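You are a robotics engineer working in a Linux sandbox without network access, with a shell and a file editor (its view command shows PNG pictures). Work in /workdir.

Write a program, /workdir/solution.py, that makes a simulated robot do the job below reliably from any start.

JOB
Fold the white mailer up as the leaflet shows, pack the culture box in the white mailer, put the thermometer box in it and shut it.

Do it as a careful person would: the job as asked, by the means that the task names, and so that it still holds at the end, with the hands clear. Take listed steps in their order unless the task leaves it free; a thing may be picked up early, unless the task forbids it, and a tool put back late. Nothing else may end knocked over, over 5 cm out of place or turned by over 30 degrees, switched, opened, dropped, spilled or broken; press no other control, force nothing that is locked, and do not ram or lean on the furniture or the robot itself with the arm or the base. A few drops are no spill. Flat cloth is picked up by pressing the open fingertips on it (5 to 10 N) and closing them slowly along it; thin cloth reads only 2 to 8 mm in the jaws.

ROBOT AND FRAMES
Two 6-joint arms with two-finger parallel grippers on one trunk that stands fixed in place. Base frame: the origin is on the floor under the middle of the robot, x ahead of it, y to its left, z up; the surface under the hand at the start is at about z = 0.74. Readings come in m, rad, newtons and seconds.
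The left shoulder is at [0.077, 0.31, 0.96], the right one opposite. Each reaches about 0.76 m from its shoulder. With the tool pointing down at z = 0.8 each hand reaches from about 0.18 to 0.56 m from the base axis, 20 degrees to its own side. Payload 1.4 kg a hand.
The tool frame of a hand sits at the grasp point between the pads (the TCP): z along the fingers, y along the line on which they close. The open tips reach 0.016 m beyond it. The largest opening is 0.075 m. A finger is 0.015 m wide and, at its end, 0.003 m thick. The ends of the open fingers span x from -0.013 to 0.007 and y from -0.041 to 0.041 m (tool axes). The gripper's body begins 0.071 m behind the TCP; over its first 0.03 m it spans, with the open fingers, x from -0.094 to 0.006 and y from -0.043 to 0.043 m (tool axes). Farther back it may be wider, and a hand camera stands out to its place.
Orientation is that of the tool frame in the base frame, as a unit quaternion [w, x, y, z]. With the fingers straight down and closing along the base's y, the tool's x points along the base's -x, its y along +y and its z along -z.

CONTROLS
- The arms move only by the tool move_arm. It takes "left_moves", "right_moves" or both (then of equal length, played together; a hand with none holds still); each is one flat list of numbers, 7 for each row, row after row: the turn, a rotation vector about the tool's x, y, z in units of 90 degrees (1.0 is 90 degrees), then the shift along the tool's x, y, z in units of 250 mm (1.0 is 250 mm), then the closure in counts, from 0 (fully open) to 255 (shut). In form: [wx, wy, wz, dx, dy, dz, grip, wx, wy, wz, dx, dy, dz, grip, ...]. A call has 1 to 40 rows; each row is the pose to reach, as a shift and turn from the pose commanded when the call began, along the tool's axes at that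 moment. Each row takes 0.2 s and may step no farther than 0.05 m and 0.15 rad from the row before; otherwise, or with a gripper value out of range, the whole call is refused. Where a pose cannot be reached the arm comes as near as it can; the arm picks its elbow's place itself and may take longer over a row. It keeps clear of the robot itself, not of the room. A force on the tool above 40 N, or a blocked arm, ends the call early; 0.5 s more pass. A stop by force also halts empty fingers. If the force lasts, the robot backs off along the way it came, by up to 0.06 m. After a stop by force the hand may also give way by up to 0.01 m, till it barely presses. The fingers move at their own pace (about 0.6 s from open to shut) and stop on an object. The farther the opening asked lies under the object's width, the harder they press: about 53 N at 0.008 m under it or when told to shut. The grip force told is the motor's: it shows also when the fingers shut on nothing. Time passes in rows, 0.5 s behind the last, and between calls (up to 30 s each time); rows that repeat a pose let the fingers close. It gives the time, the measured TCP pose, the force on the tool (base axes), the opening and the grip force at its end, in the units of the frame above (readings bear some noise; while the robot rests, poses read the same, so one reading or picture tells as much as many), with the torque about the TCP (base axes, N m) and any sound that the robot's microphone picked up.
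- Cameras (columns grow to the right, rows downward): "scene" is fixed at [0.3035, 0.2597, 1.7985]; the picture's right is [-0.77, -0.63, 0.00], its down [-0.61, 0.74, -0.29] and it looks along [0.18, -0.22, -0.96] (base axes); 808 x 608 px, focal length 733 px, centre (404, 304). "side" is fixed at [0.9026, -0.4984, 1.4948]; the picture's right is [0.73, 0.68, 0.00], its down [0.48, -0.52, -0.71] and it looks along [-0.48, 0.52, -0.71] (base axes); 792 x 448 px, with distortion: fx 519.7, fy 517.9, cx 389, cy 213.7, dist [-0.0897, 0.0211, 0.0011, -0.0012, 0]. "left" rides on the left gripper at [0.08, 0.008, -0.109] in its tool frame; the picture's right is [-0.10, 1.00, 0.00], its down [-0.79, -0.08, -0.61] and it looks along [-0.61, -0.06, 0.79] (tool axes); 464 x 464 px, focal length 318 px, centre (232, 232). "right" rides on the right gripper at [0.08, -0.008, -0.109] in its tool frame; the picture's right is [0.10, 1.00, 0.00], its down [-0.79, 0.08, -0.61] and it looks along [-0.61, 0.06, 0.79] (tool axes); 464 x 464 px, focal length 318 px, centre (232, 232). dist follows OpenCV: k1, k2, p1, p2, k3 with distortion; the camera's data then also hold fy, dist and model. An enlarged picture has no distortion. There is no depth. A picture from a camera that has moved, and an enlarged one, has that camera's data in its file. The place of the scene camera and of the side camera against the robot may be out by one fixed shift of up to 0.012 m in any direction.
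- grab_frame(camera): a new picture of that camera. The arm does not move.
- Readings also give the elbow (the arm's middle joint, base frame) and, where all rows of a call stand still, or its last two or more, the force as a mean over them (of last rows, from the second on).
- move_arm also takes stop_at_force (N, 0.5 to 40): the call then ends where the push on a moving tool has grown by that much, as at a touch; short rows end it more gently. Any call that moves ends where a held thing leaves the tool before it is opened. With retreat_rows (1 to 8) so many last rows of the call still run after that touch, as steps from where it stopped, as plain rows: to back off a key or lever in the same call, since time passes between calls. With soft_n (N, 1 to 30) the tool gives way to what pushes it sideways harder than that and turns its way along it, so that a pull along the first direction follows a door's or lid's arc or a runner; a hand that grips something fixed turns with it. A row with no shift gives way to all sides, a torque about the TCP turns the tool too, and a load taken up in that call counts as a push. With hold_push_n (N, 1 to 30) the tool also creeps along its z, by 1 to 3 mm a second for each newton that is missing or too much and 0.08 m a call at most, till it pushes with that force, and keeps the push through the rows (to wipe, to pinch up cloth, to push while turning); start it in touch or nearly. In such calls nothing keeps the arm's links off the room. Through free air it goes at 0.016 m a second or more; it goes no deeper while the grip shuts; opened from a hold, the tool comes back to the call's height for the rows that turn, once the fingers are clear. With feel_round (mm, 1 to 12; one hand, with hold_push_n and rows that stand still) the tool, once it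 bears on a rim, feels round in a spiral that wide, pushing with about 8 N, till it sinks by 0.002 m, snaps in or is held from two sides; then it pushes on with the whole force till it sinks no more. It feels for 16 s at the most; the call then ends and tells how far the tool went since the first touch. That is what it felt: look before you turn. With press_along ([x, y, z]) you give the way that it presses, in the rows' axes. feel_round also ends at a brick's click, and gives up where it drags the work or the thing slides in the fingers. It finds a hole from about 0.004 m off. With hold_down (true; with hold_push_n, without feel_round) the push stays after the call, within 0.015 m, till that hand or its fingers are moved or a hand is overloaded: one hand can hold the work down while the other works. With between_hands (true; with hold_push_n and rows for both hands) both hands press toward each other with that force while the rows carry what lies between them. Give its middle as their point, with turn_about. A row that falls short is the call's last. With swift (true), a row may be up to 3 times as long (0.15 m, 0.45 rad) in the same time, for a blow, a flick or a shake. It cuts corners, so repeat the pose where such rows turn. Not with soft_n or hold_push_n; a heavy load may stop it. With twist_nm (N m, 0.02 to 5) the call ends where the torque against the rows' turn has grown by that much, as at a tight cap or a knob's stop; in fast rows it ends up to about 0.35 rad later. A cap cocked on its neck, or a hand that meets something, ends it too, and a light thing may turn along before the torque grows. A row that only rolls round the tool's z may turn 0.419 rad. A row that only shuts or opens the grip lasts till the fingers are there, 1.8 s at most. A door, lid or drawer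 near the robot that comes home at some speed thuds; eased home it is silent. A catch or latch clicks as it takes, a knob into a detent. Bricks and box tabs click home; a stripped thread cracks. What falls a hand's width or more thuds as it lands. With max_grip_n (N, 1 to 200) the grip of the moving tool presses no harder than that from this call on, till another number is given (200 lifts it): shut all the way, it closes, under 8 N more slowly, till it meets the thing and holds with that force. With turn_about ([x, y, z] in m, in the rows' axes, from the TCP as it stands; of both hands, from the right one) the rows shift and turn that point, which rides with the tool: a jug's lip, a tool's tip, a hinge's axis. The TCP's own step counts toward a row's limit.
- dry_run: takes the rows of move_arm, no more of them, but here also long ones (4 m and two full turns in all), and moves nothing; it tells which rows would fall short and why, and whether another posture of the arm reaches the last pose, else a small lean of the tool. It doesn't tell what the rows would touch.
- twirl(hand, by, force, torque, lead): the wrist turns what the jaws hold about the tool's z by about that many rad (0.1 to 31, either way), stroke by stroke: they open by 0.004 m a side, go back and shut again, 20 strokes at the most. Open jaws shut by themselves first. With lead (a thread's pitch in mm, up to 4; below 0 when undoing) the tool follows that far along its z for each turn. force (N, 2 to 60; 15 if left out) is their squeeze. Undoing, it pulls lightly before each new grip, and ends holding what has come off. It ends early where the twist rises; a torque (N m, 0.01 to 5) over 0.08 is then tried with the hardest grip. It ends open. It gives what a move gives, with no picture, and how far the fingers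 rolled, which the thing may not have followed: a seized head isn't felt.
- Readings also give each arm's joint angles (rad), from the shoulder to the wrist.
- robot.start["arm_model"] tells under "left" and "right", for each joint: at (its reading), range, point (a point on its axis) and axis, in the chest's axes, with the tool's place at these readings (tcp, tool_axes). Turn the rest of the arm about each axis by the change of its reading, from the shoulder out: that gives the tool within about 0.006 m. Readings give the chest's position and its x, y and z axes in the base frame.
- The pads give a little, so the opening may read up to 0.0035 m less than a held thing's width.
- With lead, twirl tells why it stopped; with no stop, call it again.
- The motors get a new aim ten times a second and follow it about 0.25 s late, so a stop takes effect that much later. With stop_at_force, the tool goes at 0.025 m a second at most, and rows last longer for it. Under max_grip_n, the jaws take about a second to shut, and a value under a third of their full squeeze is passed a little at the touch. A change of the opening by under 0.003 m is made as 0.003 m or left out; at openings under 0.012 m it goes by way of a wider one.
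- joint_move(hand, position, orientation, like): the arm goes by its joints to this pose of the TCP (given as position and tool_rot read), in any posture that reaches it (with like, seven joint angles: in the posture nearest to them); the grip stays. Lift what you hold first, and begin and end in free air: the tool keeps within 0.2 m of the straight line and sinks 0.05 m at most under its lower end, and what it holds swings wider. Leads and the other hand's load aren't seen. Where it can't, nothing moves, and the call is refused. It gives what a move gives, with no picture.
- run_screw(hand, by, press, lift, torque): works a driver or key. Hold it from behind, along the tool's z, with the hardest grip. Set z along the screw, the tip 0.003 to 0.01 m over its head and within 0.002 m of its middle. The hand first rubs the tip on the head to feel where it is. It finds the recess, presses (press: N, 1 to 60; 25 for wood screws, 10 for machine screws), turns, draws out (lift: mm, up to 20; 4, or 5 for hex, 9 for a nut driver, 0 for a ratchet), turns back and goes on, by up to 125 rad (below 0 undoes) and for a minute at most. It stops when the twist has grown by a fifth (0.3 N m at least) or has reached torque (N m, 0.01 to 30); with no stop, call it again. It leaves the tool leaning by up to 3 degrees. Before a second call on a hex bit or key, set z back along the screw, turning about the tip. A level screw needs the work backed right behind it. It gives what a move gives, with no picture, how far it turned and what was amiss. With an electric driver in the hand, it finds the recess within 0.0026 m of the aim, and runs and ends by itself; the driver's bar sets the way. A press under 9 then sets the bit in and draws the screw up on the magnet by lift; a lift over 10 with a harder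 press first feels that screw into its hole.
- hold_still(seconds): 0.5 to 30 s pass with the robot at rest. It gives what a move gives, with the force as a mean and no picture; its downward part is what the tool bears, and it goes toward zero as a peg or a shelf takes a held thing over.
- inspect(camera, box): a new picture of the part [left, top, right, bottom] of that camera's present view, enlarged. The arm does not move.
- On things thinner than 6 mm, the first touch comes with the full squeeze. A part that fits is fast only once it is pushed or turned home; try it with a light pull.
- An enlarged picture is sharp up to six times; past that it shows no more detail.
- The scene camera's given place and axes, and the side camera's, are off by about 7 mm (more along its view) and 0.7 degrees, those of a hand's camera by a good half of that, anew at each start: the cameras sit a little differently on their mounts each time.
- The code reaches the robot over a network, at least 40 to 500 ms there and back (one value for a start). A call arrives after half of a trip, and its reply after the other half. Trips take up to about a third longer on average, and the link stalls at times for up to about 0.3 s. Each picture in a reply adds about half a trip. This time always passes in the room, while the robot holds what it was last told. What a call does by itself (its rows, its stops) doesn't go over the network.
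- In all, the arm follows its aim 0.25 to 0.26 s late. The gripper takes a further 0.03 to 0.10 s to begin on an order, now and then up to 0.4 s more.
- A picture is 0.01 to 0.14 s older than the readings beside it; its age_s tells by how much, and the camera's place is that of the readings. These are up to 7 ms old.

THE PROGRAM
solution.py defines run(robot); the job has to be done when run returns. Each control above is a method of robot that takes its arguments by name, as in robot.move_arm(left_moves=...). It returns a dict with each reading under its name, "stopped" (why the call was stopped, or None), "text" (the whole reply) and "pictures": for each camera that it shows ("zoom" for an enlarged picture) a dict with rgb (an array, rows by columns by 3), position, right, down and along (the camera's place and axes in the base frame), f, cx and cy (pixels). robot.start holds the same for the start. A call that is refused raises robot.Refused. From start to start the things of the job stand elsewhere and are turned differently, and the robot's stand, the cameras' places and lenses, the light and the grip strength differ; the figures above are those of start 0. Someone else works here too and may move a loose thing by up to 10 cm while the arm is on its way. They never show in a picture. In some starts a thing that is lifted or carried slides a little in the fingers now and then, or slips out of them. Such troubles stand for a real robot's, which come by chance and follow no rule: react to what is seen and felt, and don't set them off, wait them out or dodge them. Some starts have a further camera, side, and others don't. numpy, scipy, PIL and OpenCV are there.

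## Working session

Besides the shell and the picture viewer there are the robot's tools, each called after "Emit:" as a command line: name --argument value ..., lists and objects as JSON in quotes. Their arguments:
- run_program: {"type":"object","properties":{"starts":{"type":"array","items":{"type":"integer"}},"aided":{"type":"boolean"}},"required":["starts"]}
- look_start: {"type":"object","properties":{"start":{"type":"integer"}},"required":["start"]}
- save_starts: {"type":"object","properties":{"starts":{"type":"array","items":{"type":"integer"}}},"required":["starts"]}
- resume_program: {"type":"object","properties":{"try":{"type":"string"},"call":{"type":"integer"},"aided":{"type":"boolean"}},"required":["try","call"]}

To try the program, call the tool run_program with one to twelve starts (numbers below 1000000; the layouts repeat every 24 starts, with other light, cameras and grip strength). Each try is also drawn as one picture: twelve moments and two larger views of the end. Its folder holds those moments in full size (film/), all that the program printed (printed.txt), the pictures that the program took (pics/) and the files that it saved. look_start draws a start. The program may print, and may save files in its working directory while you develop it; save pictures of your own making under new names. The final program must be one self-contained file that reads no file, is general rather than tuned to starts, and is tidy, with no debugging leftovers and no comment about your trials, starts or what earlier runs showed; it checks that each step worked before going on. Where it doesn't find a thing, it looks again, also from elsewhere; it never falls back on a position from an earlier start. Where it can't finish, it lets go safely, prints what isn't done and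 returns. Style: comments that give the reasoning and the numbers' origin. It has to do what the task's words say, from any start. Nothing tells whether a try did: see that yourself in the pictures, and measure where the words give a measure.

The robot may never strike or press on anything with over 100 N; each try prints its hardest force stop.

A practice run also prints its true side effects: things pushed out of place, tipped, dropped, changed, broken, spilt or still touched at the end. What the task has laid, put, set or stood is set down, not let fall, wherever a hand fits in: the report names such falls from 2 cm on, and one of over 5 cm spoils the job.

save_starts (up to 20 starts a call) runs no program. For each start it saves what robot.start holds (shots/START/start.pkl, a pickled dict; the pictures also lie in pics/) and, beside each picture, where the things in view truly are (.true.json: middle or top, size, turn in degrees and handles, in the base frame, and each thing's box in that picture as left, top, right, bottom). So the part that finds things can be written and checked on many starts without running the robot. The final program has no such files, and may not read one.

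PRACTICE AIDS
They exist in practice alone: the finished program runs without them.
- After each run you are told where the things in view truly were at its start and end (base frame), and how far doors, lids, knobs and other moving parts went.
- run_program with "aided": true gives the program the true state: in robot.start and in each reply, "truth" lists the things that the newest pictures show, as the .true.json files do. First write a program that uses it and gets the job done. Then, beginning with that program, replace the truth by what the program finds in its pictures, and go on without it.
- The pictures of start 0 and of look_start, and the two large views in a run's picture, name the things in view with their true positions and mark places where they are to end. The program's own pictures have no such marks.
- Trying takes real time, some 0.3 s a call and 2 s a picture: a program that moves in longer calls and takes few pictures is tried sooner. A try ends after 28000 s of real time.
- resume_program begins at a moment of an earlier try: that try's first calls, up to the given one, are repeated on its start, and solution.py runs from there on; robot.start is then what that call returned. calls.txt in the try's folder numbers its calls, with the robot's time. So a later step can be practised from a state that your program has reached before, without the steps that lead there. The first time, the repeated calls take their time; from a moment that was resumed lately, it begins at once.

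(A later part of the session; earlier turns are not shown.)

```bash
cd /workdir; wc -l src/*.py solution.py; cat solution.py
```

```text
  137 src/a_base.py
  126 src/b_model.py
  212 src/c_see.py
  154 src/c_shape.py
   69 src/clear.py
  262 src/d_rig.py
   45 src/dev.py
   41 src/dev0.py
  117 src/e_survey.py
  155 src/f_moves.py
  142 src/g_fold.py
   13 src/kin0.py
  112 src/plan.py
   10 src/t_blank.py
   22 src/t_cal.py
   32 src/t_cal2.py
   57 src/t_fing.py
    9 src/t_fr.py
   17 src/t_fr2.py
   18 src/t_grip.py
   12 src/t_kin.py
   15 src/t_shape.py
    5 src/t_util.py
   94 src/x.py
    8 solution.py
 1884 total
import sys; sys.path.insert(0,'/workdir/src')
from x import *
def run(robot):
    j=load(robot,'022','survey'); j.watch=('front wall','right front ear'); j.cams=('side',)
    j.travel(1,j.ready(1)); j.travel(-1,j.ready(-1)); j.look()
    j.raise_front(); dev.save(j,'front')
    j.watch=('back wall','lid','right back ear','front wall')
    j.raise_back(); dev.save(j,'back')
```

```bash
cd /workdir/src; cat a_base.py b_model.py
```

```text
import copy

import cv2
import numpy as np
from scipy.optimize import least_squares
from scipy.spatial.transform import Rotation

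HANDS = ("left", "right")
SIDE = {"left": 1.0, "right": -1.0}
EX, EY, EZ = np.eye(3)
TABLE = 0.74


def unit(v):
    v = np.asarray(v, float)
    return v / np.linalg.norm(v)


def turn(axis, angle):
    """Rotation matrix about a unit axis."""
    x, y, z = axis
    k = np.array([[0, -z, y], [z, 0, -x], [-y, x, 0]], float)
    return np.eye(3) + np.sin(angle) * k + (1 - np.cos(angle)) * (k @ k)


def rotmat(v):
    a = np.linalg.norm(v)
    return turn(np.asarray(v) / a, a) if a > 1e-12 else np.eye(3)


def rotvec(r):
    return Rotation.from_matrix(r).as_rotvec()


def pose(r=None, p=None):
    t = np.eye(4)
    if r is not None:
        t[:3, :3] = r
    if p is not None:
        t[:3, 3] = p
    return t


def inv(t):
    return pose(t[:3, :3].T, -t[:3, :3].T @ t[:3, 3])


def apply(t, p):
    return np.asarray(p, float) @ t[:3, :3].T + t[:3, 3]


def twist(v):
    """Pose from six numbers: a rotation vector and a shift."""
    return pose(rotmat(v[:3]), v[3:6])


def about(point, axis, angle):
    r = turn(axis, angle)
    return pose(r, np.asarray(point, float) - r @ point)


def frame(z, x):
    """Tool axes with the fingers along z and the camera's side towards x."""
    z = unit(z)
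    x = unit(np.asarray(x, float) - z * np.dot(x, z))
    return np.stack([x, np.cross(z, x), z], 1)


def blend(a, b, s):
    r = a[:3, :3] @ rotmat(s * rotvec(a[:3, :3].T @ b[:3, :3]))
    return pose(r, a[:3, 3] + s * (b[:3, 3] - a[:3, 3]))


def apart(a, b):
    """Distance and angle between two poses."""
    c = (np.trace(a[:3, :3].T @ b[:3, :3]) - 1) / 2
    return np.linalg.norm(a[:3, 3] - b[:3, 3]), np.arccos(np.clip(c, -1, 1))


def wrap(a):
    return (a + np.pi) % (2 * np.pi) - np.pi


# ---------------------------------------------------------------- the arms
# The links are those of robot.start["arm_model"], turned to the joint angles
# Q_REF: upper arm upright, forearm level, fingers straight down.
Q_REF = np.array([0, 0, np.pi / 2, np.pi / 2, np.pi / 2, 0])
Q_MIN = np.array([-2.583, -1.536, 0.035, -1.536, 0.035, -2.059])
Q_MAX = np.array([3.019, 2.059, 3.054, 1.536, 3.107, 2.059])
R_DOWN = np.diag([-1.0, 1.0, -1.0])
WRIST_IN_TOOL = np.array([-0.044, 0.0, -0.1663])
UPPER, FORE, FORE_BEND = 0.264, np.hypot(0.245, 0.06), np.arctan2(0.06, 0.245)


def joint_lines(hand):
    s = SIDE[hand]
    points = np.array([[0.06, 0.3 * s, 0.96], [0.08, 0.3 * s, 0.96], [0.08, 0.3 * s, 1.224],
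                       [0.325, 0.3 * s, 1.284], [0.325, 0.3 * s, 1.21], [0.325, 0.3 * s, 1.21]])
    axes = np.array([-s * EZ, EY, EY, EY, s * EX, s * EZ])
    return points, axes


LINES = {hand: joint_lines(hand) for hand in HANDS}


def forward(hand, q):
    """Tool pose, and the joints' points and axes, at the joint angles q."""
    points, axes = LINES[hand]
    r, p = np.eye(3), np.zeros(3)
    pts, axs = np.zeros((6, 3)), np.zeros((6, 3))
    for i in range(6):
        pts[i], axs[i] = r @ points[i] + p, r @ axes[i]
        r = r @ turn(axes[i], q[i] - Q_REF[i])
        p = pts[i] - r @ points[i]
    r = r @ R_DOWN
    return pose(r, pts[5] - r @ WRIST_IN_TOOL), pts, axs


def inverse(hand, t):
    """Joint angles (elbow up) for a tool pose, and the least margin to a limit in rad."""
    s = SIDE[hand]
    w = apply(t, WRIST_IN_TOOL) - LINES[hand][0][0]
    yaw = np.arctan2(w[1], w[0])
    m = turn(EZ, -yaw) @ t[:3, :3] @ R_DOWN
    pitch = np.arctan2(m[0, 2], m[2, 2])
    lean = -np.arcsin(np.clip(m[1, 2], -1, 1))
    roll = np.arctan2(m[1, 0], m[1, 1])
    x = np.hypot(w[0], w[1]) - 0.02 + 0.074 * np.sin(pitch)
    z = w[2] + 0.074 * np.cos(pitch)
    d = np.hypot(x, z)
    spare = UPPER + FORE - d
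    d = np.clip(d, 0.02, UPPER + FORE - 1e-6)
    q2 = np.arctan2(x, z) - np.arccos((UPPER ** 2 + d * d - FORE ** 2) / (2 * UPPER * d))
    q3 = np.pi - np.arccos((UPPER ** 2 + FORE ** 2 - d * d) / (2 * UPPER * FORE)) + FORE_BEND
    q = np.array([-s * yaw, q2, q3, pitch - q2 - q3 + np.pi, s * lean + np.pi / 2, s * roll])
    # A stretched elbow counts as a limit too: 0.01 m of spare reach is worth 0.1 rad.
    return q, min((q - Q_MIN).min(), (Q_MAX - q).min(), 10 * spare)
from a_base import *


# -------------------------------------------------------------- the mailer
# Mailer frame: origin in the middle of the floor panel's underside, x along the
# floor, y towards the lid. The outline (mm) was traced from a rectified picture
# of the blank. Each panel is a stiff plate; its crease lies at half thickness.
BOARD = 0.003
FRONT_Y, SIDE_X, WALL = 0.0615, 0.1033, 0.063


def both_halves(half):
    """A polygon that is symmetric about x = 0, from its half at x > 0."""
    return half + [(-x, y) for x, y in reversed(half)]


def make_panels():
    """name: (parent, point on the crease, crease axis, outline), all in the flat blank."""
    notch = [(11.1, -124.7), (9.8, -119.4), (5.9, -115.4), (1.5, -114.0)]
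    table = {
        "floor": (None, (0, 0), EX, both_halves([(103.3, -61.5), (103.3, 61.5)])),
        "front": ("floor", (0, -61.5), -EX, both_halves(notch[::-1] + [(101, -124.7), (101, -61.5)])),
        "back": ("floor", (0, 61.5), EX, both_halves([(101, 61.5), (101, 125.5)])),
        "lid": ("back", (0, 124.5), EX, both_halves([(93, 124.5), (93, 245.5)])),
        "tuck": ("lid", (0, 244.1), EX, both_halves(
            [(87.6, 244.1), (87.7, 280), (86, 288.4), (81.3, 295.3), (74.2, 300.1), (66, 302)])),
    }
    ear = [(100, 65.1), (154, 65.1), (157.9, 69), (157.9, 106.8), (133, 120.6), (100, 122.6)]
    tab = [(234.9, 20.3), (238, 22.5), (238, 42.3), (234.9, 44.6), (234.9, 55.9), (173, 58.7)]
    wing = [(92.2, 128.2), (101.5, 129.3), (110.3, 133.4), (119.3, 140.3), (128.9, 150.7),
            (146.6, 178.5), (146.5, 219), (92.2, 238.6)]
    outer = [(103.3, 61.5), (109.7, 63.2), (167.5, 63.2)]
    for s in (1, -1):
        for name, parent, x, outline in [
                ("outer", "floor", 103.3, outer + [(x, -y) for x, y in outer[::-1]]),
                ("top", ("outer", s), 166.3, [(166.3, 58.7), (173, 58.7), (173, -58.7), (166.3, -58.7)]),
                ("inner", ("top", s), 173.0, tab + [(x, -y) for x, y in tab[::-1]]),
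                ("front ear", "front", 100.0, [(x, -y) for x, y in ear]),
                ("back ear", "back", 100.0, ear),
                ("wing", "lid", 92.2, wing)]:
            table[name, s] = (parent, (s * x, 0), -s * EY, [(s * x, y) for x, y in outline])
    panels = {}
    for name, (parent, point, axis, outline) in table.items():
        outline = np.array(outline, float) / 1000
        after = np.roll(outline, -1, 0)
        if np.sum(outline[:, 0] * after[:, 1] - outline[:, 1] * after[:, 0]) < 0:
            outline = outline[::-1]
        panels[name] = (parent, np.array([point[0] / 1000, point[1] / 1000, BOARD / 2]), axis, outline)
    return panels


PANELS = make_panels()
CREASES = [name for name in PANELS if name != "floor"]
SLOTS = [np.array([(x - 2.3, y + 13), (x + 2.3, y + 13), (x + 2.3, y - 13), (x - 2.3, y - 13)]) / 1000
         for x in (-97.2, 97.2) for y in (-32.5, 32.5)]


def panel_poses(base, angles):
    """For each panel, the pose that takes points of the flat blank to their places."""
    poses = {"floor": base}
    for name in CREASES:
        parent, point, axis, _ = PANELS[name]
        a = angles.get(name, 0.0)
        poses[name] = poses[parent] @ about(point, axis, a) if a else poses[parent]
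    return poses


def inside(outline, pts):
    """Which of the points (..., 2) lie inside a polygon."""
    x, y = pts[..., 0], pts[..., 1]
    result = np.zeros(x.shape, bool)
    for (x0, y0), (x1, y1) in zip(outline, np.roll(outline, -1, 0)):
        if y0 != y1:
            result ^= ((y0 > y) != (y1 > y)) & (x < x0 + (y - y0) * (x1 - x0) / (y1 - y0))
    return result


def along_outline(outline, step):
    """Evenly spread points on a polygon, with the outward normals."""
    pts, normals = [], []
    for a, b in zip(outline, np.roll(outline, -1, 0)):
        length = np.linalg.norm(b - a)
        if length < 0.004:
            continue
        n = max(1, int(round(length / step)))
        pts += [a + (b - a) * (i + 0.5) / n for i in range(n)]
        normals += [np.array([b[1] - a[1], a[0] - b[0]]) / length] * n
    return np.array(pts), np.array(normals)


def blank_outline(step):
    """Points and outward normals on the rim of the flat blank's upper face, slots included."""
    found = [along_outline(p[3], step) for p in PANELS.values()] + [along_outline(s, step) for s in SLOTS]
    pts, normals = (np.concatenate(c) for c in zip(*found))
    free = np.ones(len(pts), bool)
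    for p in PANELS.values():
        free &= ~inside(p[3], pts + 0.0035 * normals)
    for s in SLOTS:
        free |= inside(s, pts + 0.0035 * normals)
    pts, normals = pts[free], normals[free]
    return np.c_[pts, np.full(len(pts), BOARD)], np.c_[normals, np.zeros(len(pts))]


# --------------------------------------------------------------- the hands
TIP_Z, OPEN = 0.016, 0.075


def box_corners(xs, ys, zs):
    return np.array([(x, y, z) for x in xs for y in ys for z in zs], float)


def hand_parts(opening):
    """Convex pieces of a hand (tool frame), measured in pictures of it from three sides."""
    h = 500 * opening
    parts = []
    for s in (1, -1):
        # A finger is a wedge: (x from, x to, z, thickness) in mm.
        cuts = [(-6, 6.5, 16, 3), (-26, 6.5, -7, 7.5), (-66, 7, -42, 18), (-97, 7, -64, 24), (-97, 7, -73, 24)]
        for pair in zip(cuts, cuts[1:]):
            parts.append(np.concatenate([box_corners((a, b), (s * h, s * (h + t)), (z,)) for a, b, z, t in pair]))
    parts.append(box_corners((-98, 8), (-max(49, h + 24), max(49, h + 24)), (-96, -71)))
    parts.append(box_corners((-92, -12), (-32, 32), (-150, -96)))
    parts.append(box_corners((-78, -10), (-38, 38), (-215, -150)))
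    parts.append(box_corners((-14, 80), (-14, 14), (-128, -114)))
    parts.append(box_corners((72, 108), (-22, 22), (-140, -104)))
    return [p / 1000 for p in parts]
```

```bash
cd /workdir/src; cat d_rig.py
```

```text
from c_shape import *


# ------------------------------------------------- where the hands truly are
def gravity_torques(hand, q):
    """Rough torques of the arm's own weight; they only serve to scale its sag."""
    t, pts, axes = forward(hand, q)
    masses = np.array([0, 1.4, 1.0, 0.45, 0.4, 0.6])
    centres = np.array([pts[0], (pts[1] + pts[2]) / 2, (pts[2] + pts[3]) / 2, (pts[3] + pts[4]) / 2, pts[5],
                        apply(t, [-0.044, 0, -0.09])])
    moments = np.cumsum((masses[:, None] * centres)[::-1], 0)[::-1] - np.cumsum(masses[::-1])[::-1, None] * pts
    return -9.81 * (moments[:, 1] * axes[:, 0] - moments[:, 0] * axes[:, 1])


class Arm:
    """The readings come from the motors. What lies between them and the true tool pose is
    fitted at each start: the joints' zero errors, sag and play, and the place of the arm's foot."""

    # zero errors (rad), sag (rad / N m), play (rad), foot (rad, m): typical values and their spread
    MEAN = np.r_[np.zeros(6), [0, 7e-4, 5e-4, 9e-3, 0.012, 0], [-0.0023, -0.0012, -5e-4, -9e-4, -0.0025, -0.0013],
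                 [0, -0.015, 0, 0, 0, 0]]
    SIGMA = np.r_[[0.02, 0.015, 0.02, 0.05, 0.04, 0.03], [1e-6, 5e-4, 1e-3, 5e-3, 8e-3, 1e-6], np.full(6, 8e-4),
                  [0.006, 0.01, 0.015, 0.025, 0.025, 0.005]]
    # How far a command has to lead each joint before friction lets it move (rad), as read in free air.
    FRICTION = np.array([0.0065, 0.027, 0.019, 0.024, 0.016, 0.012])
    # The joints' stiffness (N m / rad), from the forces read while pressing on the table.
    STIFFNESS = np.array([70, 75, 70, 12, 10, 8])

    def __init__(self, hand):
        self.hand = hand
        self.errors = self.MEAN.copy()
        self.mount = None
        self.friction = self.FRICTION.copy()
        self.droop = np.zeros(6)
        self.q = None
        self.heading = np.zeros(6)
        self.command = None
        self.goal = None
        self.lags = []
        self.opening = OPEN

    def foot(self, errors):
        shoulder = pose(None, LINES[self.hand][0][0])
        return shoulder @ twist(errors[18:]) @ inv(shoulder)

    def true_pose(self, q=None, heading=None, errors=None):
        q, heading = (self.q, self.heading) if q is None else (q, heading)
        e = self.errors if errors is None else errors
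        bent = q + e[:6] + e[6:12] * gravity_torques(self.hand, q) + e[12:18] * heading
        return self.foot(e) @ forward(self.hand, bent)[0]

    def motor_angles(self, t):
        """Motor angles that put the tool truly at t (play aside), and their margin to the limits."""
        e = self.errors
        q, margin = inverse(self.hand, inv(self.foot(e)) @ t)
        q = q - e[:6] - e[6:12] * gravity_torques(self.hand, q)
        return q, min(margin, (q - Q_MIN).min(), (Q_MAX - q).min())

    def shortfall(self):
        """The further force that would bring the fingertip from where it is to where it should be."""
        t, pts, axes = forward(self.hand, self.q)
        levers = np.cross(axes, apply(t, [0, self.goal.y, TIP_Z]) - pts)
        miss = self.goal.tip() - apply(self.true_pose(), [0, self.goal.y, TIP_Z])
        return np.linalg.solve(levers.T @ (levers / self.STIFFNESS[:, None]), miss)

    def calibrate(self, told_mount, fingers, views):
        """Fit the errors to camera poses that were measured on the blank."""
        def weight(information, floor):
            spread = np.linalg.inv(information + np.eye(6)) + np.diag(floor ** 2)
            return np.linalg.cholesky(np.linalg.inv(spread)).T

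        # What the model leaves unexplained is about 2 mrad and 0.5 mm.
        weights = [weight(v[3], np.array([0.002] * 3 + [0.0005] * 3)) for v in views]
        finger_weight = weight(fingers[1], np.array([0.002] * 3 + [0.0005] * 3))

        def misses(x):
            errors, mount = self.MEAN + x[:24] * self.SIGMA, told_mount @ twist(x[24:] * MOUNT_SIGMA)
            out = [x, finger_weight @ (x[24:] * MOUNT_SIGMA - fingers[0])]
            for (q, heading, seen, _), w in zip(views, weights):
                d = inv(seen) @ self.true_pose(q, heading, errors) @ mount
                out.append(w @ np.r_[rotvec(d[:3, :3]), d[:3, 3]])
            return np.concatenate(out)

        fit = least_squares(misses, np.zeros(30), loss="soft_l1", f_scale=2.5, max_nfev=25)
        self.errors = self.MEAN + fit.x[:24] * self.SIGMA
        self.mount = told_mount @ twist(fit.x[24:] * MOUNT_SIGMA)
        return np.sqrt(np.mean(fit.fun[36:] ** 2))


class Trouble(Exception):
    """A step went wrong; the text says how."""


class Slipped(Trouble):
    """What the fingers held has left them."""


class Aim:
    """What a hand is to do at one moment: its true pose, its opening, and the force (base
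    axes) with which it pushes at a fingertip, which lies at this y of the tool."""

    def __init__(self, t, gap, push=0, y=0.0):
        self.t, self.gap, self.push, self.y = t, gap, np.zeros(3) + push, y

    def tip(self):
        return apply(self.t, [0, self.y, TIP_Z])

    def towards(self, other, s):
        """Part of the way to another aim; the fingertip goes straight."""
        y = self.y + s * (other.y - self.y)
        r = blend(self.t, other.t, s)[:3, :3]
        tip = self.tip() + s * (other.tip() - self.tip())
        return Aim(pose(r, tip - r @ [0, y, TIP_Z]), self.gap + s * (other.gap - self.gap),
                   self.push + s * (other.push - self.push), y)

    def shifted(self, by):
        return Aim(pose(None, by) @ self.t, self.gap, y=self.y)

    def pushing(self, force):
        aim = copy.copy(self)
        aim.push = np.zeros(3) + force
        return aim


def through(start, aims, step=0.012):
    """One aim for each row of 0.2 s: at most step (m), and 6 rad or 600 N for each metre of it."""
    path = []
    for b in aims:
        a = path[-1] if path else start
        d, turned = apart(a.t, b.t)
        n = int(max(d, turned / 6, np.linalg.norm(b.push - a.push) / 600, abs(b.gap - a.gap) / 2) / step) + 1
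        path += [a.towards(b, (i + 1) / n) for i in range(n)]
    return path


class Rig:
    """Both arms, driven along true poses with their errors and friction allowed for."""

    def __init__(self, robot):
        self.robot = robot
        self.arms = {hand: Arm(hand) for hand in HANDS}
        self.reply = None
        self.grip_limit = 200
        self.note(robot.start)
        for hand, arm in self.arms.items():
            arm.mount = inv(self.read_pose(hand)) @ Picture(robot.start["pictures"][hand]).told

    def read_pose(self, hand):
        w, x, y, z = self.reply[hand + "_tool_rot"]
        return pose(Rotation.from_quat([x, y, z, w]).as_matrix(), self.reply[hand + "_position"])

    def note(self, reply):
        self.reply = reply
        for hand, arm in self.arms.items():
            arm.q = np.array(reply[hand + "_joint angles"])[[0, 1, 3, 4, 5, 6]]
            arm.opening = reply[hand + "_gripper_width"]
        return reply

    def take_over(self, hand):
        """Rows count from the last command, which no reading tells: give one that is known."""
        arm = self.arms[hand]
        t = forward(hand, arm.q)[0]
        x, y, z, w = Rotation.from_matrix(t[:3, :3]).as_quat()
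        self.note(self.robot.joint_move(hand=hand, position=t[:3, 3].tolist(), orientation=[w, x, y, z],
                                        like=np.insert(arm.q, 2, 0).tolist()))
        self.resume(hand, t)

    def resume(self, hand, command=None):
        """Go on from where a hand is."""
        arm = self.arms[hand]
        arm.command, arm.heading = self.read_pose(hand) if command is None else command, np.zeros(6)
        arm.goal = Aim(arm.true_pose(), arm.goal.gap if arm.goal else OPEN)

    def commands(self, arm, path):
        """Joint commands for a path. The joints are springs with friction: each is led by its
        friction the way it moves, and by the twist that gives the wanted force."""
        mark, out = arm.motor_angles(arm.goal.t)[0], []
        for aim in path:
            q, margin = arm.motor_angles(aim.t)
            if margin < -0.03:
                raise Trouble("the %s hand cannot reach %s" % (arm.hand, np.round(aim.tip(), 3)))
            # A joint turns round only once the path has gone back by more than the readings' grain.
            moved = np.abs(q - mark) > np.where((q - mark) * arm.heading > 0, 0, 0.002)
            arm.heading = np.where(moved, np.sign(q - mark), arm.heading)
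            mark = np.where(moved, q, mark)
            lead = arm.heading * (arm.friction - arm.errors[12:18]) - arm.droop
            t, pts, axes = forward(arm.hand, q)
            lead += np.cross(axes, apply(t, [0, aim.y, TIP_Z]) - pts) @ aim.push / arm.STIFFNESS
            out.append(np.r_[np.clip(q + lead, Q_MIN + 0.002, Q_MAX - 0.002), aim.gap])
        arm.goal = path[-1]
        return out

    def follow(self, rest=1, **paths):
        """Move the named hands along their paths, together; rest more rows let them settle."""
        wanted = {hand: self.commands(self.arms[hand], path) for hand, path in paths.items()}
        last = {hand: np.r_[inverse(hand, self.arms[hand].command)[0], qs[0][6]] for hand, qs in wanted.items()}
        rows = {hand: [] for hand in paths}
        for k in range(max(map(len, wanted.values())) + rest):
            aim = {hand: qs[min(k, len(qs) - 1)] for hand, qs in wanted.items()}
            gaps = [apart(forward(hand, last[hand])[0], forward(hand, aim[hand])[0]) for hand in paths]
            # Rows are put in where a step would pass the robot's limits of 0.05 m and 0.15 rad.
            n = max(max(int(d / 0.046), int(a / 0.14)) for d, a in gaps) + 1
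            for hand in paths:
                rows[hand] += [last[hand] + (aim[hand] - last[hand]) * (i + 1) / n for i in range(n)]
            last = aim
        for k in range(0, len(rows[hand]), 40):
            moves = {}
            for hand in paths:
                arm, numbers = self.arms[hand], []
                for q in rows[hand][k:k + 40]:
                    t = forward(hand, q)[0]
                    d = inv(arm.command) @ t
                    closure = round(255 * np.clip(1 - q[6] / OPEN, 0, 1))
                    numbers += [*(rotvec(d[:3, :3]) / (np.pi / 2)), *(d[:3, 3] / 0.25), closure]
                moves[hand + "_moves"] = [float(v) for v in numbers]
                arm.command = t
            reply = self.note(self.robot.move_arm(**moves, max_grip_n=self.grip_limit))
            # After a stop or a row that fell short, the command is no longer the one that was sent.
            trouble = reply["stopped"] or next((key for key in reply if "out of reach" in key), None)
            if trouble:
                for hand in paths:
                    if "now the measured one" in trouble:
                        self.resume(hand)
                    else:
                        self.take_over(hand)
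                raise (Slipped if "held thing" in trouble else Trouble)(trouble)

    def go(self, hand, *aims, step=0.012, rest=1):
        self.follow(rest, **{hand: through(self.arms[hand].goal, aims, step)})

    def swing(self, hand, target, start=None, step=0.035):
        """A path to an aim that is straight in the joints, for long ways through free air."""
        arm = self.arms[hand]
        start = start or arm.goal
        a, b = arm.motor_angles(start.t)[0], arm.motor_angles(target.t)[0]
        n = max(int(np.abs(b - a).max() / (3 * step)), int(apart(start.t, target.t)[0] / step)) + 1
        return [Aim(arm.true_pose(a + (b - a) * (i + 1) / n, 0), target.gap) for i in range(n - 1)] + [target]

    def learn_friction(self, hand):
        """After a move through free air, each joint trails its command by its friction and droop."""
        arm = self.arms[hand]
        arm.lags.append((arm.heading, inverse(hand, arm.command)[0] - arm.q))
        headings, lags = (np.array(v) for v in zip(*arm.lags))
        for i in range(6):
            rows = np.r_[np.c_[headings[:, i], -np.ones(len(lags))], np.eye(2)]
            arm.friction[i], arm.droop[i] = np.linalg.lstsq(rows, np.r_[lags[:, i], arm.FRICTION[i], 0], rcond=None)[0]

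    def hand_picture(self, hand):
        arm = self.arms[hand]
        pic = Picture(self.robot.grab_frame(camera=hand)["pictures"][hand])
        pic.pose = arm.true_pose() @ arm.mount
        pic.hide([apply(arm.true_pose(), p) for p in hand_parts(arm.opening)[:9]], 6)
        return pic

    def body(self, hand):
        """Convex pieces that cover a hand and its arm."""
        arm = self.arms[hand]
        t = arm.true_pose()
        pts = apply(arm.foot(arm.errors), forward(hand, arm.q)[1])
        ball = 0.05 * np.concatenate([np.eye(3), -np.eye(3), box_corners(*[(-0.577, 0.577)] * 3)])
        links = [np.concatenate([pts[i] + ball, pts[i + 1] + ball]) for i in (1, 2, 3)]
        return [apply(t, p) for p in hand_parts(arm.opening)] + links
```

```bash
cd /workdir/src; cat f_moves.py g_fold.py
```

```text
from e_survey import *


# ------------------------------------------------------ moves at the mailer
# Places are given in mm in the mailer's frame and for its right half (x > 0), which
# the right hand serves; with side = -1 they are mirrored for the left hand.
HAND_AT = {1: "right", -1: "left"}
PRESS = (0, 0, -20)


def attitude(side, lean, bearing, roll):
    """Tool axes in the mailer's frame, from degrees. The hand leans towards its own side
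    (bearing 0) or the front (90); its camera faces the front (roll 0) or the middle (90)."""
    lean, bearing, roll = np.radians([lean, bearing, roll])
    axis = [np.sin(bearing), side * np.cos(bearing), 0]
    return turn(axis, lean) @ turn(EZ, -side * roll) @ frame(-EZ, -EY)


def of(panel, side):
    """The name of a panel on one side."""
    return panel if panel in PANELS else (panel, side)


class Mover(Survey):
    def pictures(self):
        """The mailer as the scene camera and both hands see it."""
        corners = [apply(t, np.c_[PANELS[name][3], 0 * PANELS[name][3][:, 0]])
                   for name, t in panel_poses(self.base, self.angles).items()]
        pics = [self.scene_picture(np.concatenate(corners), 25)]
        for hand, other in (HANDS, HANDS[::-1]):
            pics.append(self.hand_picture(hand))
            pics[-1].hide(self.body(other), 6)
        return pics

    def look(self, *searches):
        """Measure the mailer anew. Each search is (crease, least, most degrees) for a crease
        that has been worked on; the rest is followed up from where it was."""
        shape = fit_shape(self.pictures(), self.base, self.angles, (20, 12, 6, 3, 3))
        for search in searches:
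            shape = shape.searched(*search)
        self.base, self.angles = shape.base, shape.angles
        return shape

    def at(self, side, point, posture, gap=0, finger=0, push=(0, 0, 0)):
        """An aim with a fingertip at point. finger 0 is the middle between the tips, 1 the
        finger that is nearer the mailer's middle at roll 0, and -1 the other."""
        mirror = np.array([side, 1, 1])
        r = attitude(side, *posture) if np.ndim(posture) == 1 else posture
        y = side * finger * 0.522 * gap / 1000
        tip = mirror * np.asarray(point, float) / 1000
        return Aim(self.base @ pose(r, tip - r @ [0, y, TIP_Z]), gap / 1000, self.base[:3, :3] @ (mirror * push), y)

    def arc(self, side, panel, creases, keys, finger=0):
        """Aims that keep a fingertip behind a panel while creases fold.

        Each key is (angle, place, posture, opening, push), with place and push as they would be
        in the flat blank; a push of one number is square to the panel.
        """
        keys = np.array([np.hstack([*key[:4], key[4] * (1 if np.ndim(key[4]) else EZ)]) for key in keys], float)
        mirror, aims = np.array([side, 1, 1]), []
        for a, b in zip(keys, keys[1:]):
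            n = int(abs(b[0] - a[0]) * len(creases) / 8) + 1
            for k in (a + (b - a) * i / n for i in range(bool(aims), n + 1)):
                angles = {**self.angles, **{of(crease, side): np.radians(k[0]) for crease in creases}}
                t = panel_poses(np.eye(4), angles)[of(panel, side)]
                aims.append(self.at(side, 1000 * mirror * apply(t, mirror * k[1:4] / 1000), k[4:7], k[7], finger,
                                    mirror * (t[:3, :3] @ (mirror * k[8:]))))
                aims[-1].angles, aims[-1].axes = angles, self.base[:3, :3] @ t[:3, :3]
        return aims

    def sweep(self, side, aims, most=6):
        """Push along an arc. The arm gives 5 mm for each newton, so after every few aims the
        push is corrected, by most newtons at most, for what the fingertip lags behind."""
        hand, extra = HAND_AT[side], np.zeros(3)
        for k in list(range(0, len(aims), 2)) + [len(aims) - 1]:
            self.go(hand, *[aim.pushing(aim.push + aim.axes @ extra) for aim in aims[k:k + 2]])
            axes = aims[k:k + 2][-1].axes
            self.trace(hand, axes)
            extra += 0.6 * axes.T @ self.arms[hand].shortfall()
            extra *= min(1, most / (np.linalg.norm(extra) + 1e-9))

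    def ready(self, side):
        """Where a hand waits: beside the mailer, clear of all its flaps."""
        return self.at(side, (240, -45, 170), (45, 10, -10), 75)

    def travel(self, side, *aims):
        """Through free air by way of these aims."""
        hand, path = HAND_AT[side], []
        for aim in aims:
            path += self.swing(hand, aim, path[-1] if path else None)
        self.follow(0, **{hand: path})

    def backed(self, aim, by):
        """An aim drawn back along its fingers."""
        return aim.shifted(-by / 1000 * aim.t[:3, 2])

    def hold(self, side, point, posture, height=80, gap=0):
        """Press a flat panel to the table."""
        aim = self.at(side, point, posture, gap)
        self.travel(side, self.aside(side, self.backed(aim, height)), self.backed(aim, height))
        self.go(HAND_AT[side], self.backed(aim, 12), step=0.02, rest=0)
        self.go(HAND_AT[side], aim, aim.pushing(PRESS), step=0.007)
        # A call is stopped at 40 N; short of that, the harder the better.
        push = 20 + np.clip(32 - self.reply[HAND_AT[side] + "_force"][2], -8, 15)
        self.go(HAND_AT[side], aim.pushing(-push * EZ))

    def leave(self, side, height=80):
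        """Draw a hand back along its fingers and take it aside."""
        hand = HAND_AT[side]
        aim = self.arms[hand].goal.pushing(0)
        self.go(hand, aim, self.backed(aim, height), step=0.02, rest=0)
        self.travel(side, self.aside(side, self.arms[hand].goal), self.ready(side))

    def aside(self, side, aim):
        """An aim moved up and out of the mailer, where the hand can turn without meeting the lid."""
        x, y, z = 1000 * apply(inv(self.base), aim.tip())
        return aim.shifted(self.base[:3, :3] @ [side * max(0, 150 - side * x), 0, max(0, 110 - z)] / 1000)

    def crack(self, side, point, outward, span, lean, roll, to=40):
        """Break a crease of the flat blank with one hand.

        Nothing fits under flat board. So one fingertip presses at point, just inside the
        crease, and the other closes on the flap's edge. The hand then rolls about the first
        tip, and the second pad lifts the edge by friction.
        """
        hand = HAND_AT[side]
        outward = np.array([side * outward[0], outward[1], 0])
        upright = attitude(side, lean, 90 * abs(outward[0]), roll)
        finger = -side * np.sign(upright[:, 1] @ outward)

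        def pinch(degrees, gap, squeeze=0, push=(0, 0, -22)):
            rolled = turn(np.cross(outward, EZ), np.radians(degrees)) @ upright
            aim = self.at(side, (*point, 3), rolled, gap, finger, push)
            aim.gap -= squeeze / 1000
            return aim

        # Rolled by -3.5 degrees, the outer tip is down on the table, 3 mm under the inner one.
        start = pinch(-3.5, 75).pushing(0)
        self.travel(side, start.shifted(0.07 * EZ))
        self.go(hand, start.shifted(0.01 * EZ), step=0.02, rest=2)
        self.go(hand, start, pinch(-3.5, 75), step=0.005)
        # The edge takes about 2.5 N to lift and the inner tip slips at 11 N (friction is 0.5).
        self.grip_limit = 9
        self.go(hand, pinch(-3.5, span / 1.044 - 1.5, 12), rest=4)
        self.rep(hand, "pinched")
        gap = 1000 * self.arms[hand].opening
        try:
            # The edge comes 3 mm nearer to the inner tip as it rises.
            self.go(hand, pinch(-3.5, gap, 12), pinch(to, gap - 3, 12), step=0.008)
            self.rep(hand, "rolled "+self.ang(*self.watch))
        except Slipped:
            pass
        self.grip_limit = 200
        self.go(hand, pinch(to, 75), pinch(to, 75).pushing(0), pinch(to / 2, 75).shifted(0.04 * EZ),
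                start.shifted(0.08 * EZ), step=0.016, rest=0)
from f_moves import *


FLOOR_HOLD = (33, -3, 3), (26, -5, -90)


class Folder(Mover):
    def expect(self, crease, side, degrees):
        self.angles[of(crease, side)] = np.radians(degrees)

    def raise_front(self):
        self.crack(1, (70, -51), (0, -1), 73.7, 18, -90, 42)
        self.expect("front", 1, 20)
        self.travel(1, self.ready(1))
        self.look(("front", 0, 45))
        self.hold(-1, (35, 30, 3), (35, -5, 0))
        rest = np.degrees(self.angles["front"])
        low, high = (26, 40, -90), (24, 35, -90)
        keys = [(rest, (55, -135, -17), low, 75, 0), (rest + 2, (55, -115, -11), low, 75, (0, 2, 0.5)),
                (35, (55, -107, -14), low, 75, (0, 2, 2)), (55, (55, -106, -7), low, 75, (0, 1, 3.5)),
                (75, (55, -112, -1), low, 75, 4.5), (100, (55, -113, -2), high, 75, 5), (130, (55, -113, -2), high, 75, 5),
                (145, (55, -113, -1), high, 75, 9), (162, (55, -114, -1), high, 75, 20)]
        aims = self.arc(1, "front", ["front"], keys, 1)
        self.travel(1, aims[0].shifted(0.05 * EZ))
        self.go("right", aims[0])
        self.sweep(1, aims)
        self.peek("front over")
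        keys = [keys[-1], (140, (55, -113, -1), high, 75, 3), (90, (55, -113, -4), high, 75, 0),
                (75, (55, -150, -8), high, 75, 0)]
        self.go("right", *self.arc(1, "front", ["front"], keys, 1), step=0.02, rest=0)
        self.expect("front", 1, 86)
        self.leave(1, 20)
        self.leave(-1)
        self.look(("front", 0, 110), (("front ear", 1), -60, 20), (("front ear", -1), -60, 20))

    def raise_back(self):
        self.look()
        self.crack(1, (79, 197), (1, 0), 67.5, 39, 0, 38)
        self.expect("wing", 1, 20)
        self.travel(1, self.ready(1))
        self.look((("wing", 1), 0, 45))
        self.hold(-1, (40, -8, 3), (20, 0, -90))
        keys = [(0, (172, 196, 5), (57, 15, 0), 0, 0), (2, (132, 196, 0), (57, 15, 0), 0, 0), (13, (118, 192, -12), (66, 15, 0), 0, 1),
                (35, (90, 185, -14), (76, 15, 15), 0, 1.2), (55, (82, 170, -9), (78, 3, 35), 0, 1.6),
                (70, (80, 160, -6), (72, -7, 55), 0, 2), (82, (76, 156, -5), (69, -10, 58), 0, 2.2)]
        aims = self.arc(1, "back", ["back"], keys)
        self.travel(1, aims[0].shifted(0.06 * EZ))
        self.go("right", aims[0])
        self.sweep(1, aims, 3)
        slack = (36, (88, 183, -14), (76, 13, 18), 0, 0)
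        self.go("right", *self.arc(1, "back", ["back"], keys[:3:-1] + [slack]), step=0.02)
        self.expect("back", 1, 45)
        self.go("left", self.arms["left"].goal.pushing((0, 0, 0)), self.at(-1, (85, -8, 60), (20, 0, -90)), step=0.02, rest=0)
        self.hold(-1, (196, -10, 3), (25, 20, 60), 50)
        keys = [slack] + keys[4:] + [(110, (72, 146, -5), (52, -28, 60), 0, 2.8), (135, (70, 118, -3), (36, -30, 60), 0, 4.5),
                                     (145, (70, 114, -3), (32, -30, 60), 0, 9), (162, (70, 114, -2), (28, -30, 60), 0, 20)]
        self.sweep(1, self.arc(1, "back", ["back"], keys), 3)
        self.peek("back over")
        keys = [keys[-1], keys[-3][:4] + (2,), keys[-4][:4] + (1,), (95, (76, 150, -6), (62, -15, 60), 0, 0), (86, (110, 150, -10), (60, -3, 50), 0, 0),
                (82, (180, 150, -14), (50, 15, 30), 0, 0)]
        self.go("right", *self.arc(1, "back", ["back"], keys), step=0.02, rest=0)
        self.expect("back", 1, 82)
        self.leave(1, 30)
        self.leave(-1)
        self.look(("back", 0, 110), ("lid", -20, 40), (("back ear", 1), -60, 20), (("back ear", -1), -60, 20))

    def fold_ear(self, side, ear):
        way = 1 if ear == "back ear" else -1
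        rest = np.degrees(self.angles[ear, side])
        postures = {-1: [(44, 3, -88), (44, 8, -92), (42, 7, -94), (40, -2, -93), (39, -9, -93), (38, -17, -95)],
                    1: [(56, -7, 0), (55, -6, 0), (59, -2, 0), (66, 12, 0), (50, 58, -28), (51, 68, -30)]}[way]
        keys = [(a, (145, 84 * way, -6), posture, 0, push)
                for a, posture, push in zip((min(rest, 0) - 14, 10, 50, 90, 130, 161), postures, (0, 0.8, 1.3, 1.6, 1.7, 2))]
        aims = self.arc(side, ear, [ear], keys)
        self.travel(side, self.backed(aims[0], 35).shifted(0.025 * EZ))
        self.go(HAND_AT[side], aims[0])
        self.sweep(side, aims, 2)
        self.peek("ear over")
        back = [keys[-1], keys[-2][:4] + (0.7,), keys[-3][:4] + (0,), (60,) + keys[2][1:4] + (0,)]
        self.go(HAND_AT[side], *self.arc(side, ear, [ear], back), step=0.02, rest=0)
        self.expect(ear, side, 85)
        self.leave(side, 50)

    def fold_ears(self, side):
        self.hold(-side, (38, -2, 3), (29, -5, -90))
        for ear in ("front ear", "back ear"):
            self.fold_ear(side, ear)
        self.leave(-side)
        self.look((("front ear", side), -30, 110), (("back ear", side), -30, 110))

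    def right_wall(self, side, wall):
        way = 1 if wall == "back" else -1
        posture = (58, -10, 0) if wall == "back" else (36, 25, -90)
        place, rest = (86, 61.5 * way + 42 * way, -6), np.degrees(self.angles[wall])
        keys = [(rest - 14, place, posture, 0, 0), (rest, place, posture, 0, 0.5), (95, place, posture, 0, 2.5)]
        aims = self.arc(side, wall, [wall], keys)
        start = self.backed(aims[0], 50)
        self.travel(side, start)
        self.go(HAND_AT[side], aims[0])
        self.sweep(side, aims, 3)
        self.peek("pushed")
        self.go(HAND_AT[side], aims[1].pushing(0), aims[0], start, rest=0)
        self.peek("released")
        self.leave(side, 10)

    def fold_side(self, side):
        hand = HAND_AT[side]
        self.crack(side, (167.5, -10), (1, 0), 67.5, 24, 0, 32)
        self.expect("inner", side, 13)
        self.travel(side, self.ready(side))
        self.look((("inner", side), 0, 40))
        self.hold(-side, *FLOOR_HOLD)
        low = (54, 16, 0)
        entry = self.at(side, (255, -15, 7), low)
        self.travel(side, entry.shifted(0.06 * EZ))
        self.go(hand, entry, self.at(side, (226, -15, 6), low), step=0.008)
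        place = (217, -18, -4)
        keys = [(4, (219, -16, -6), low, 0, 0.3), (25, place, (52, 19, 0), 0, 1), (55, place, (47, 23, 0), 0, 1.2),
                (91, place, (42, 28, 0), 0, 1.5)]
        self.sweep(side, self.arc(side, "inner", ["outer"], keys, 1), 2)
        self.expect("outer", side, 91)
        self.peek("outer up")
        place = (218, -18, -1)
        keys = [(10, (217, -18, -4), (42, 28, 0), 0, 2), (25, place, (36, 37, 0), 50, 3), (45, place, (29, 52, 0), 52, 3.5)]
        self.sweep(side, self.arc(side, "inner", ["top", "inner"], keys, 1), 3)
        self.peek("level")
        self.grip_limit = 25
        keys = [keys[-1], (56, place, (28, 62, 0), 48, (0, 0, 3)), (67, place, (27, 72, 0), 39, (-1, 0, 1.5)),
                (80, place, (26, 86, 0), 24, 0), (90, (213, -16, 0), (26, 90, 0), 9, 0)]
        for a, b in zip(keys, keys[1:]):
            self.go(hand, *self.arc(side, "inner", ["top", "inner"], [a, b], 1), step=0.008)
            self.peek(f"down {b[0]}")
        shut = self.arms[hand].goal
        self.expect("top", side, 90)
        self.expect("inner", side, 90)
        self.go(hand, Aim(shut.t, 0), rest=4)
        self.peek("pinched"); self.rep(hand, "pinched")
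        self.grip_limit = 200
        self.go(hand, Aim(shut.t, 0.025), rest=2)
        self.leave(side, 60)
        self.leave(-side)
        self.look((("outer", side), 0, 100))
```

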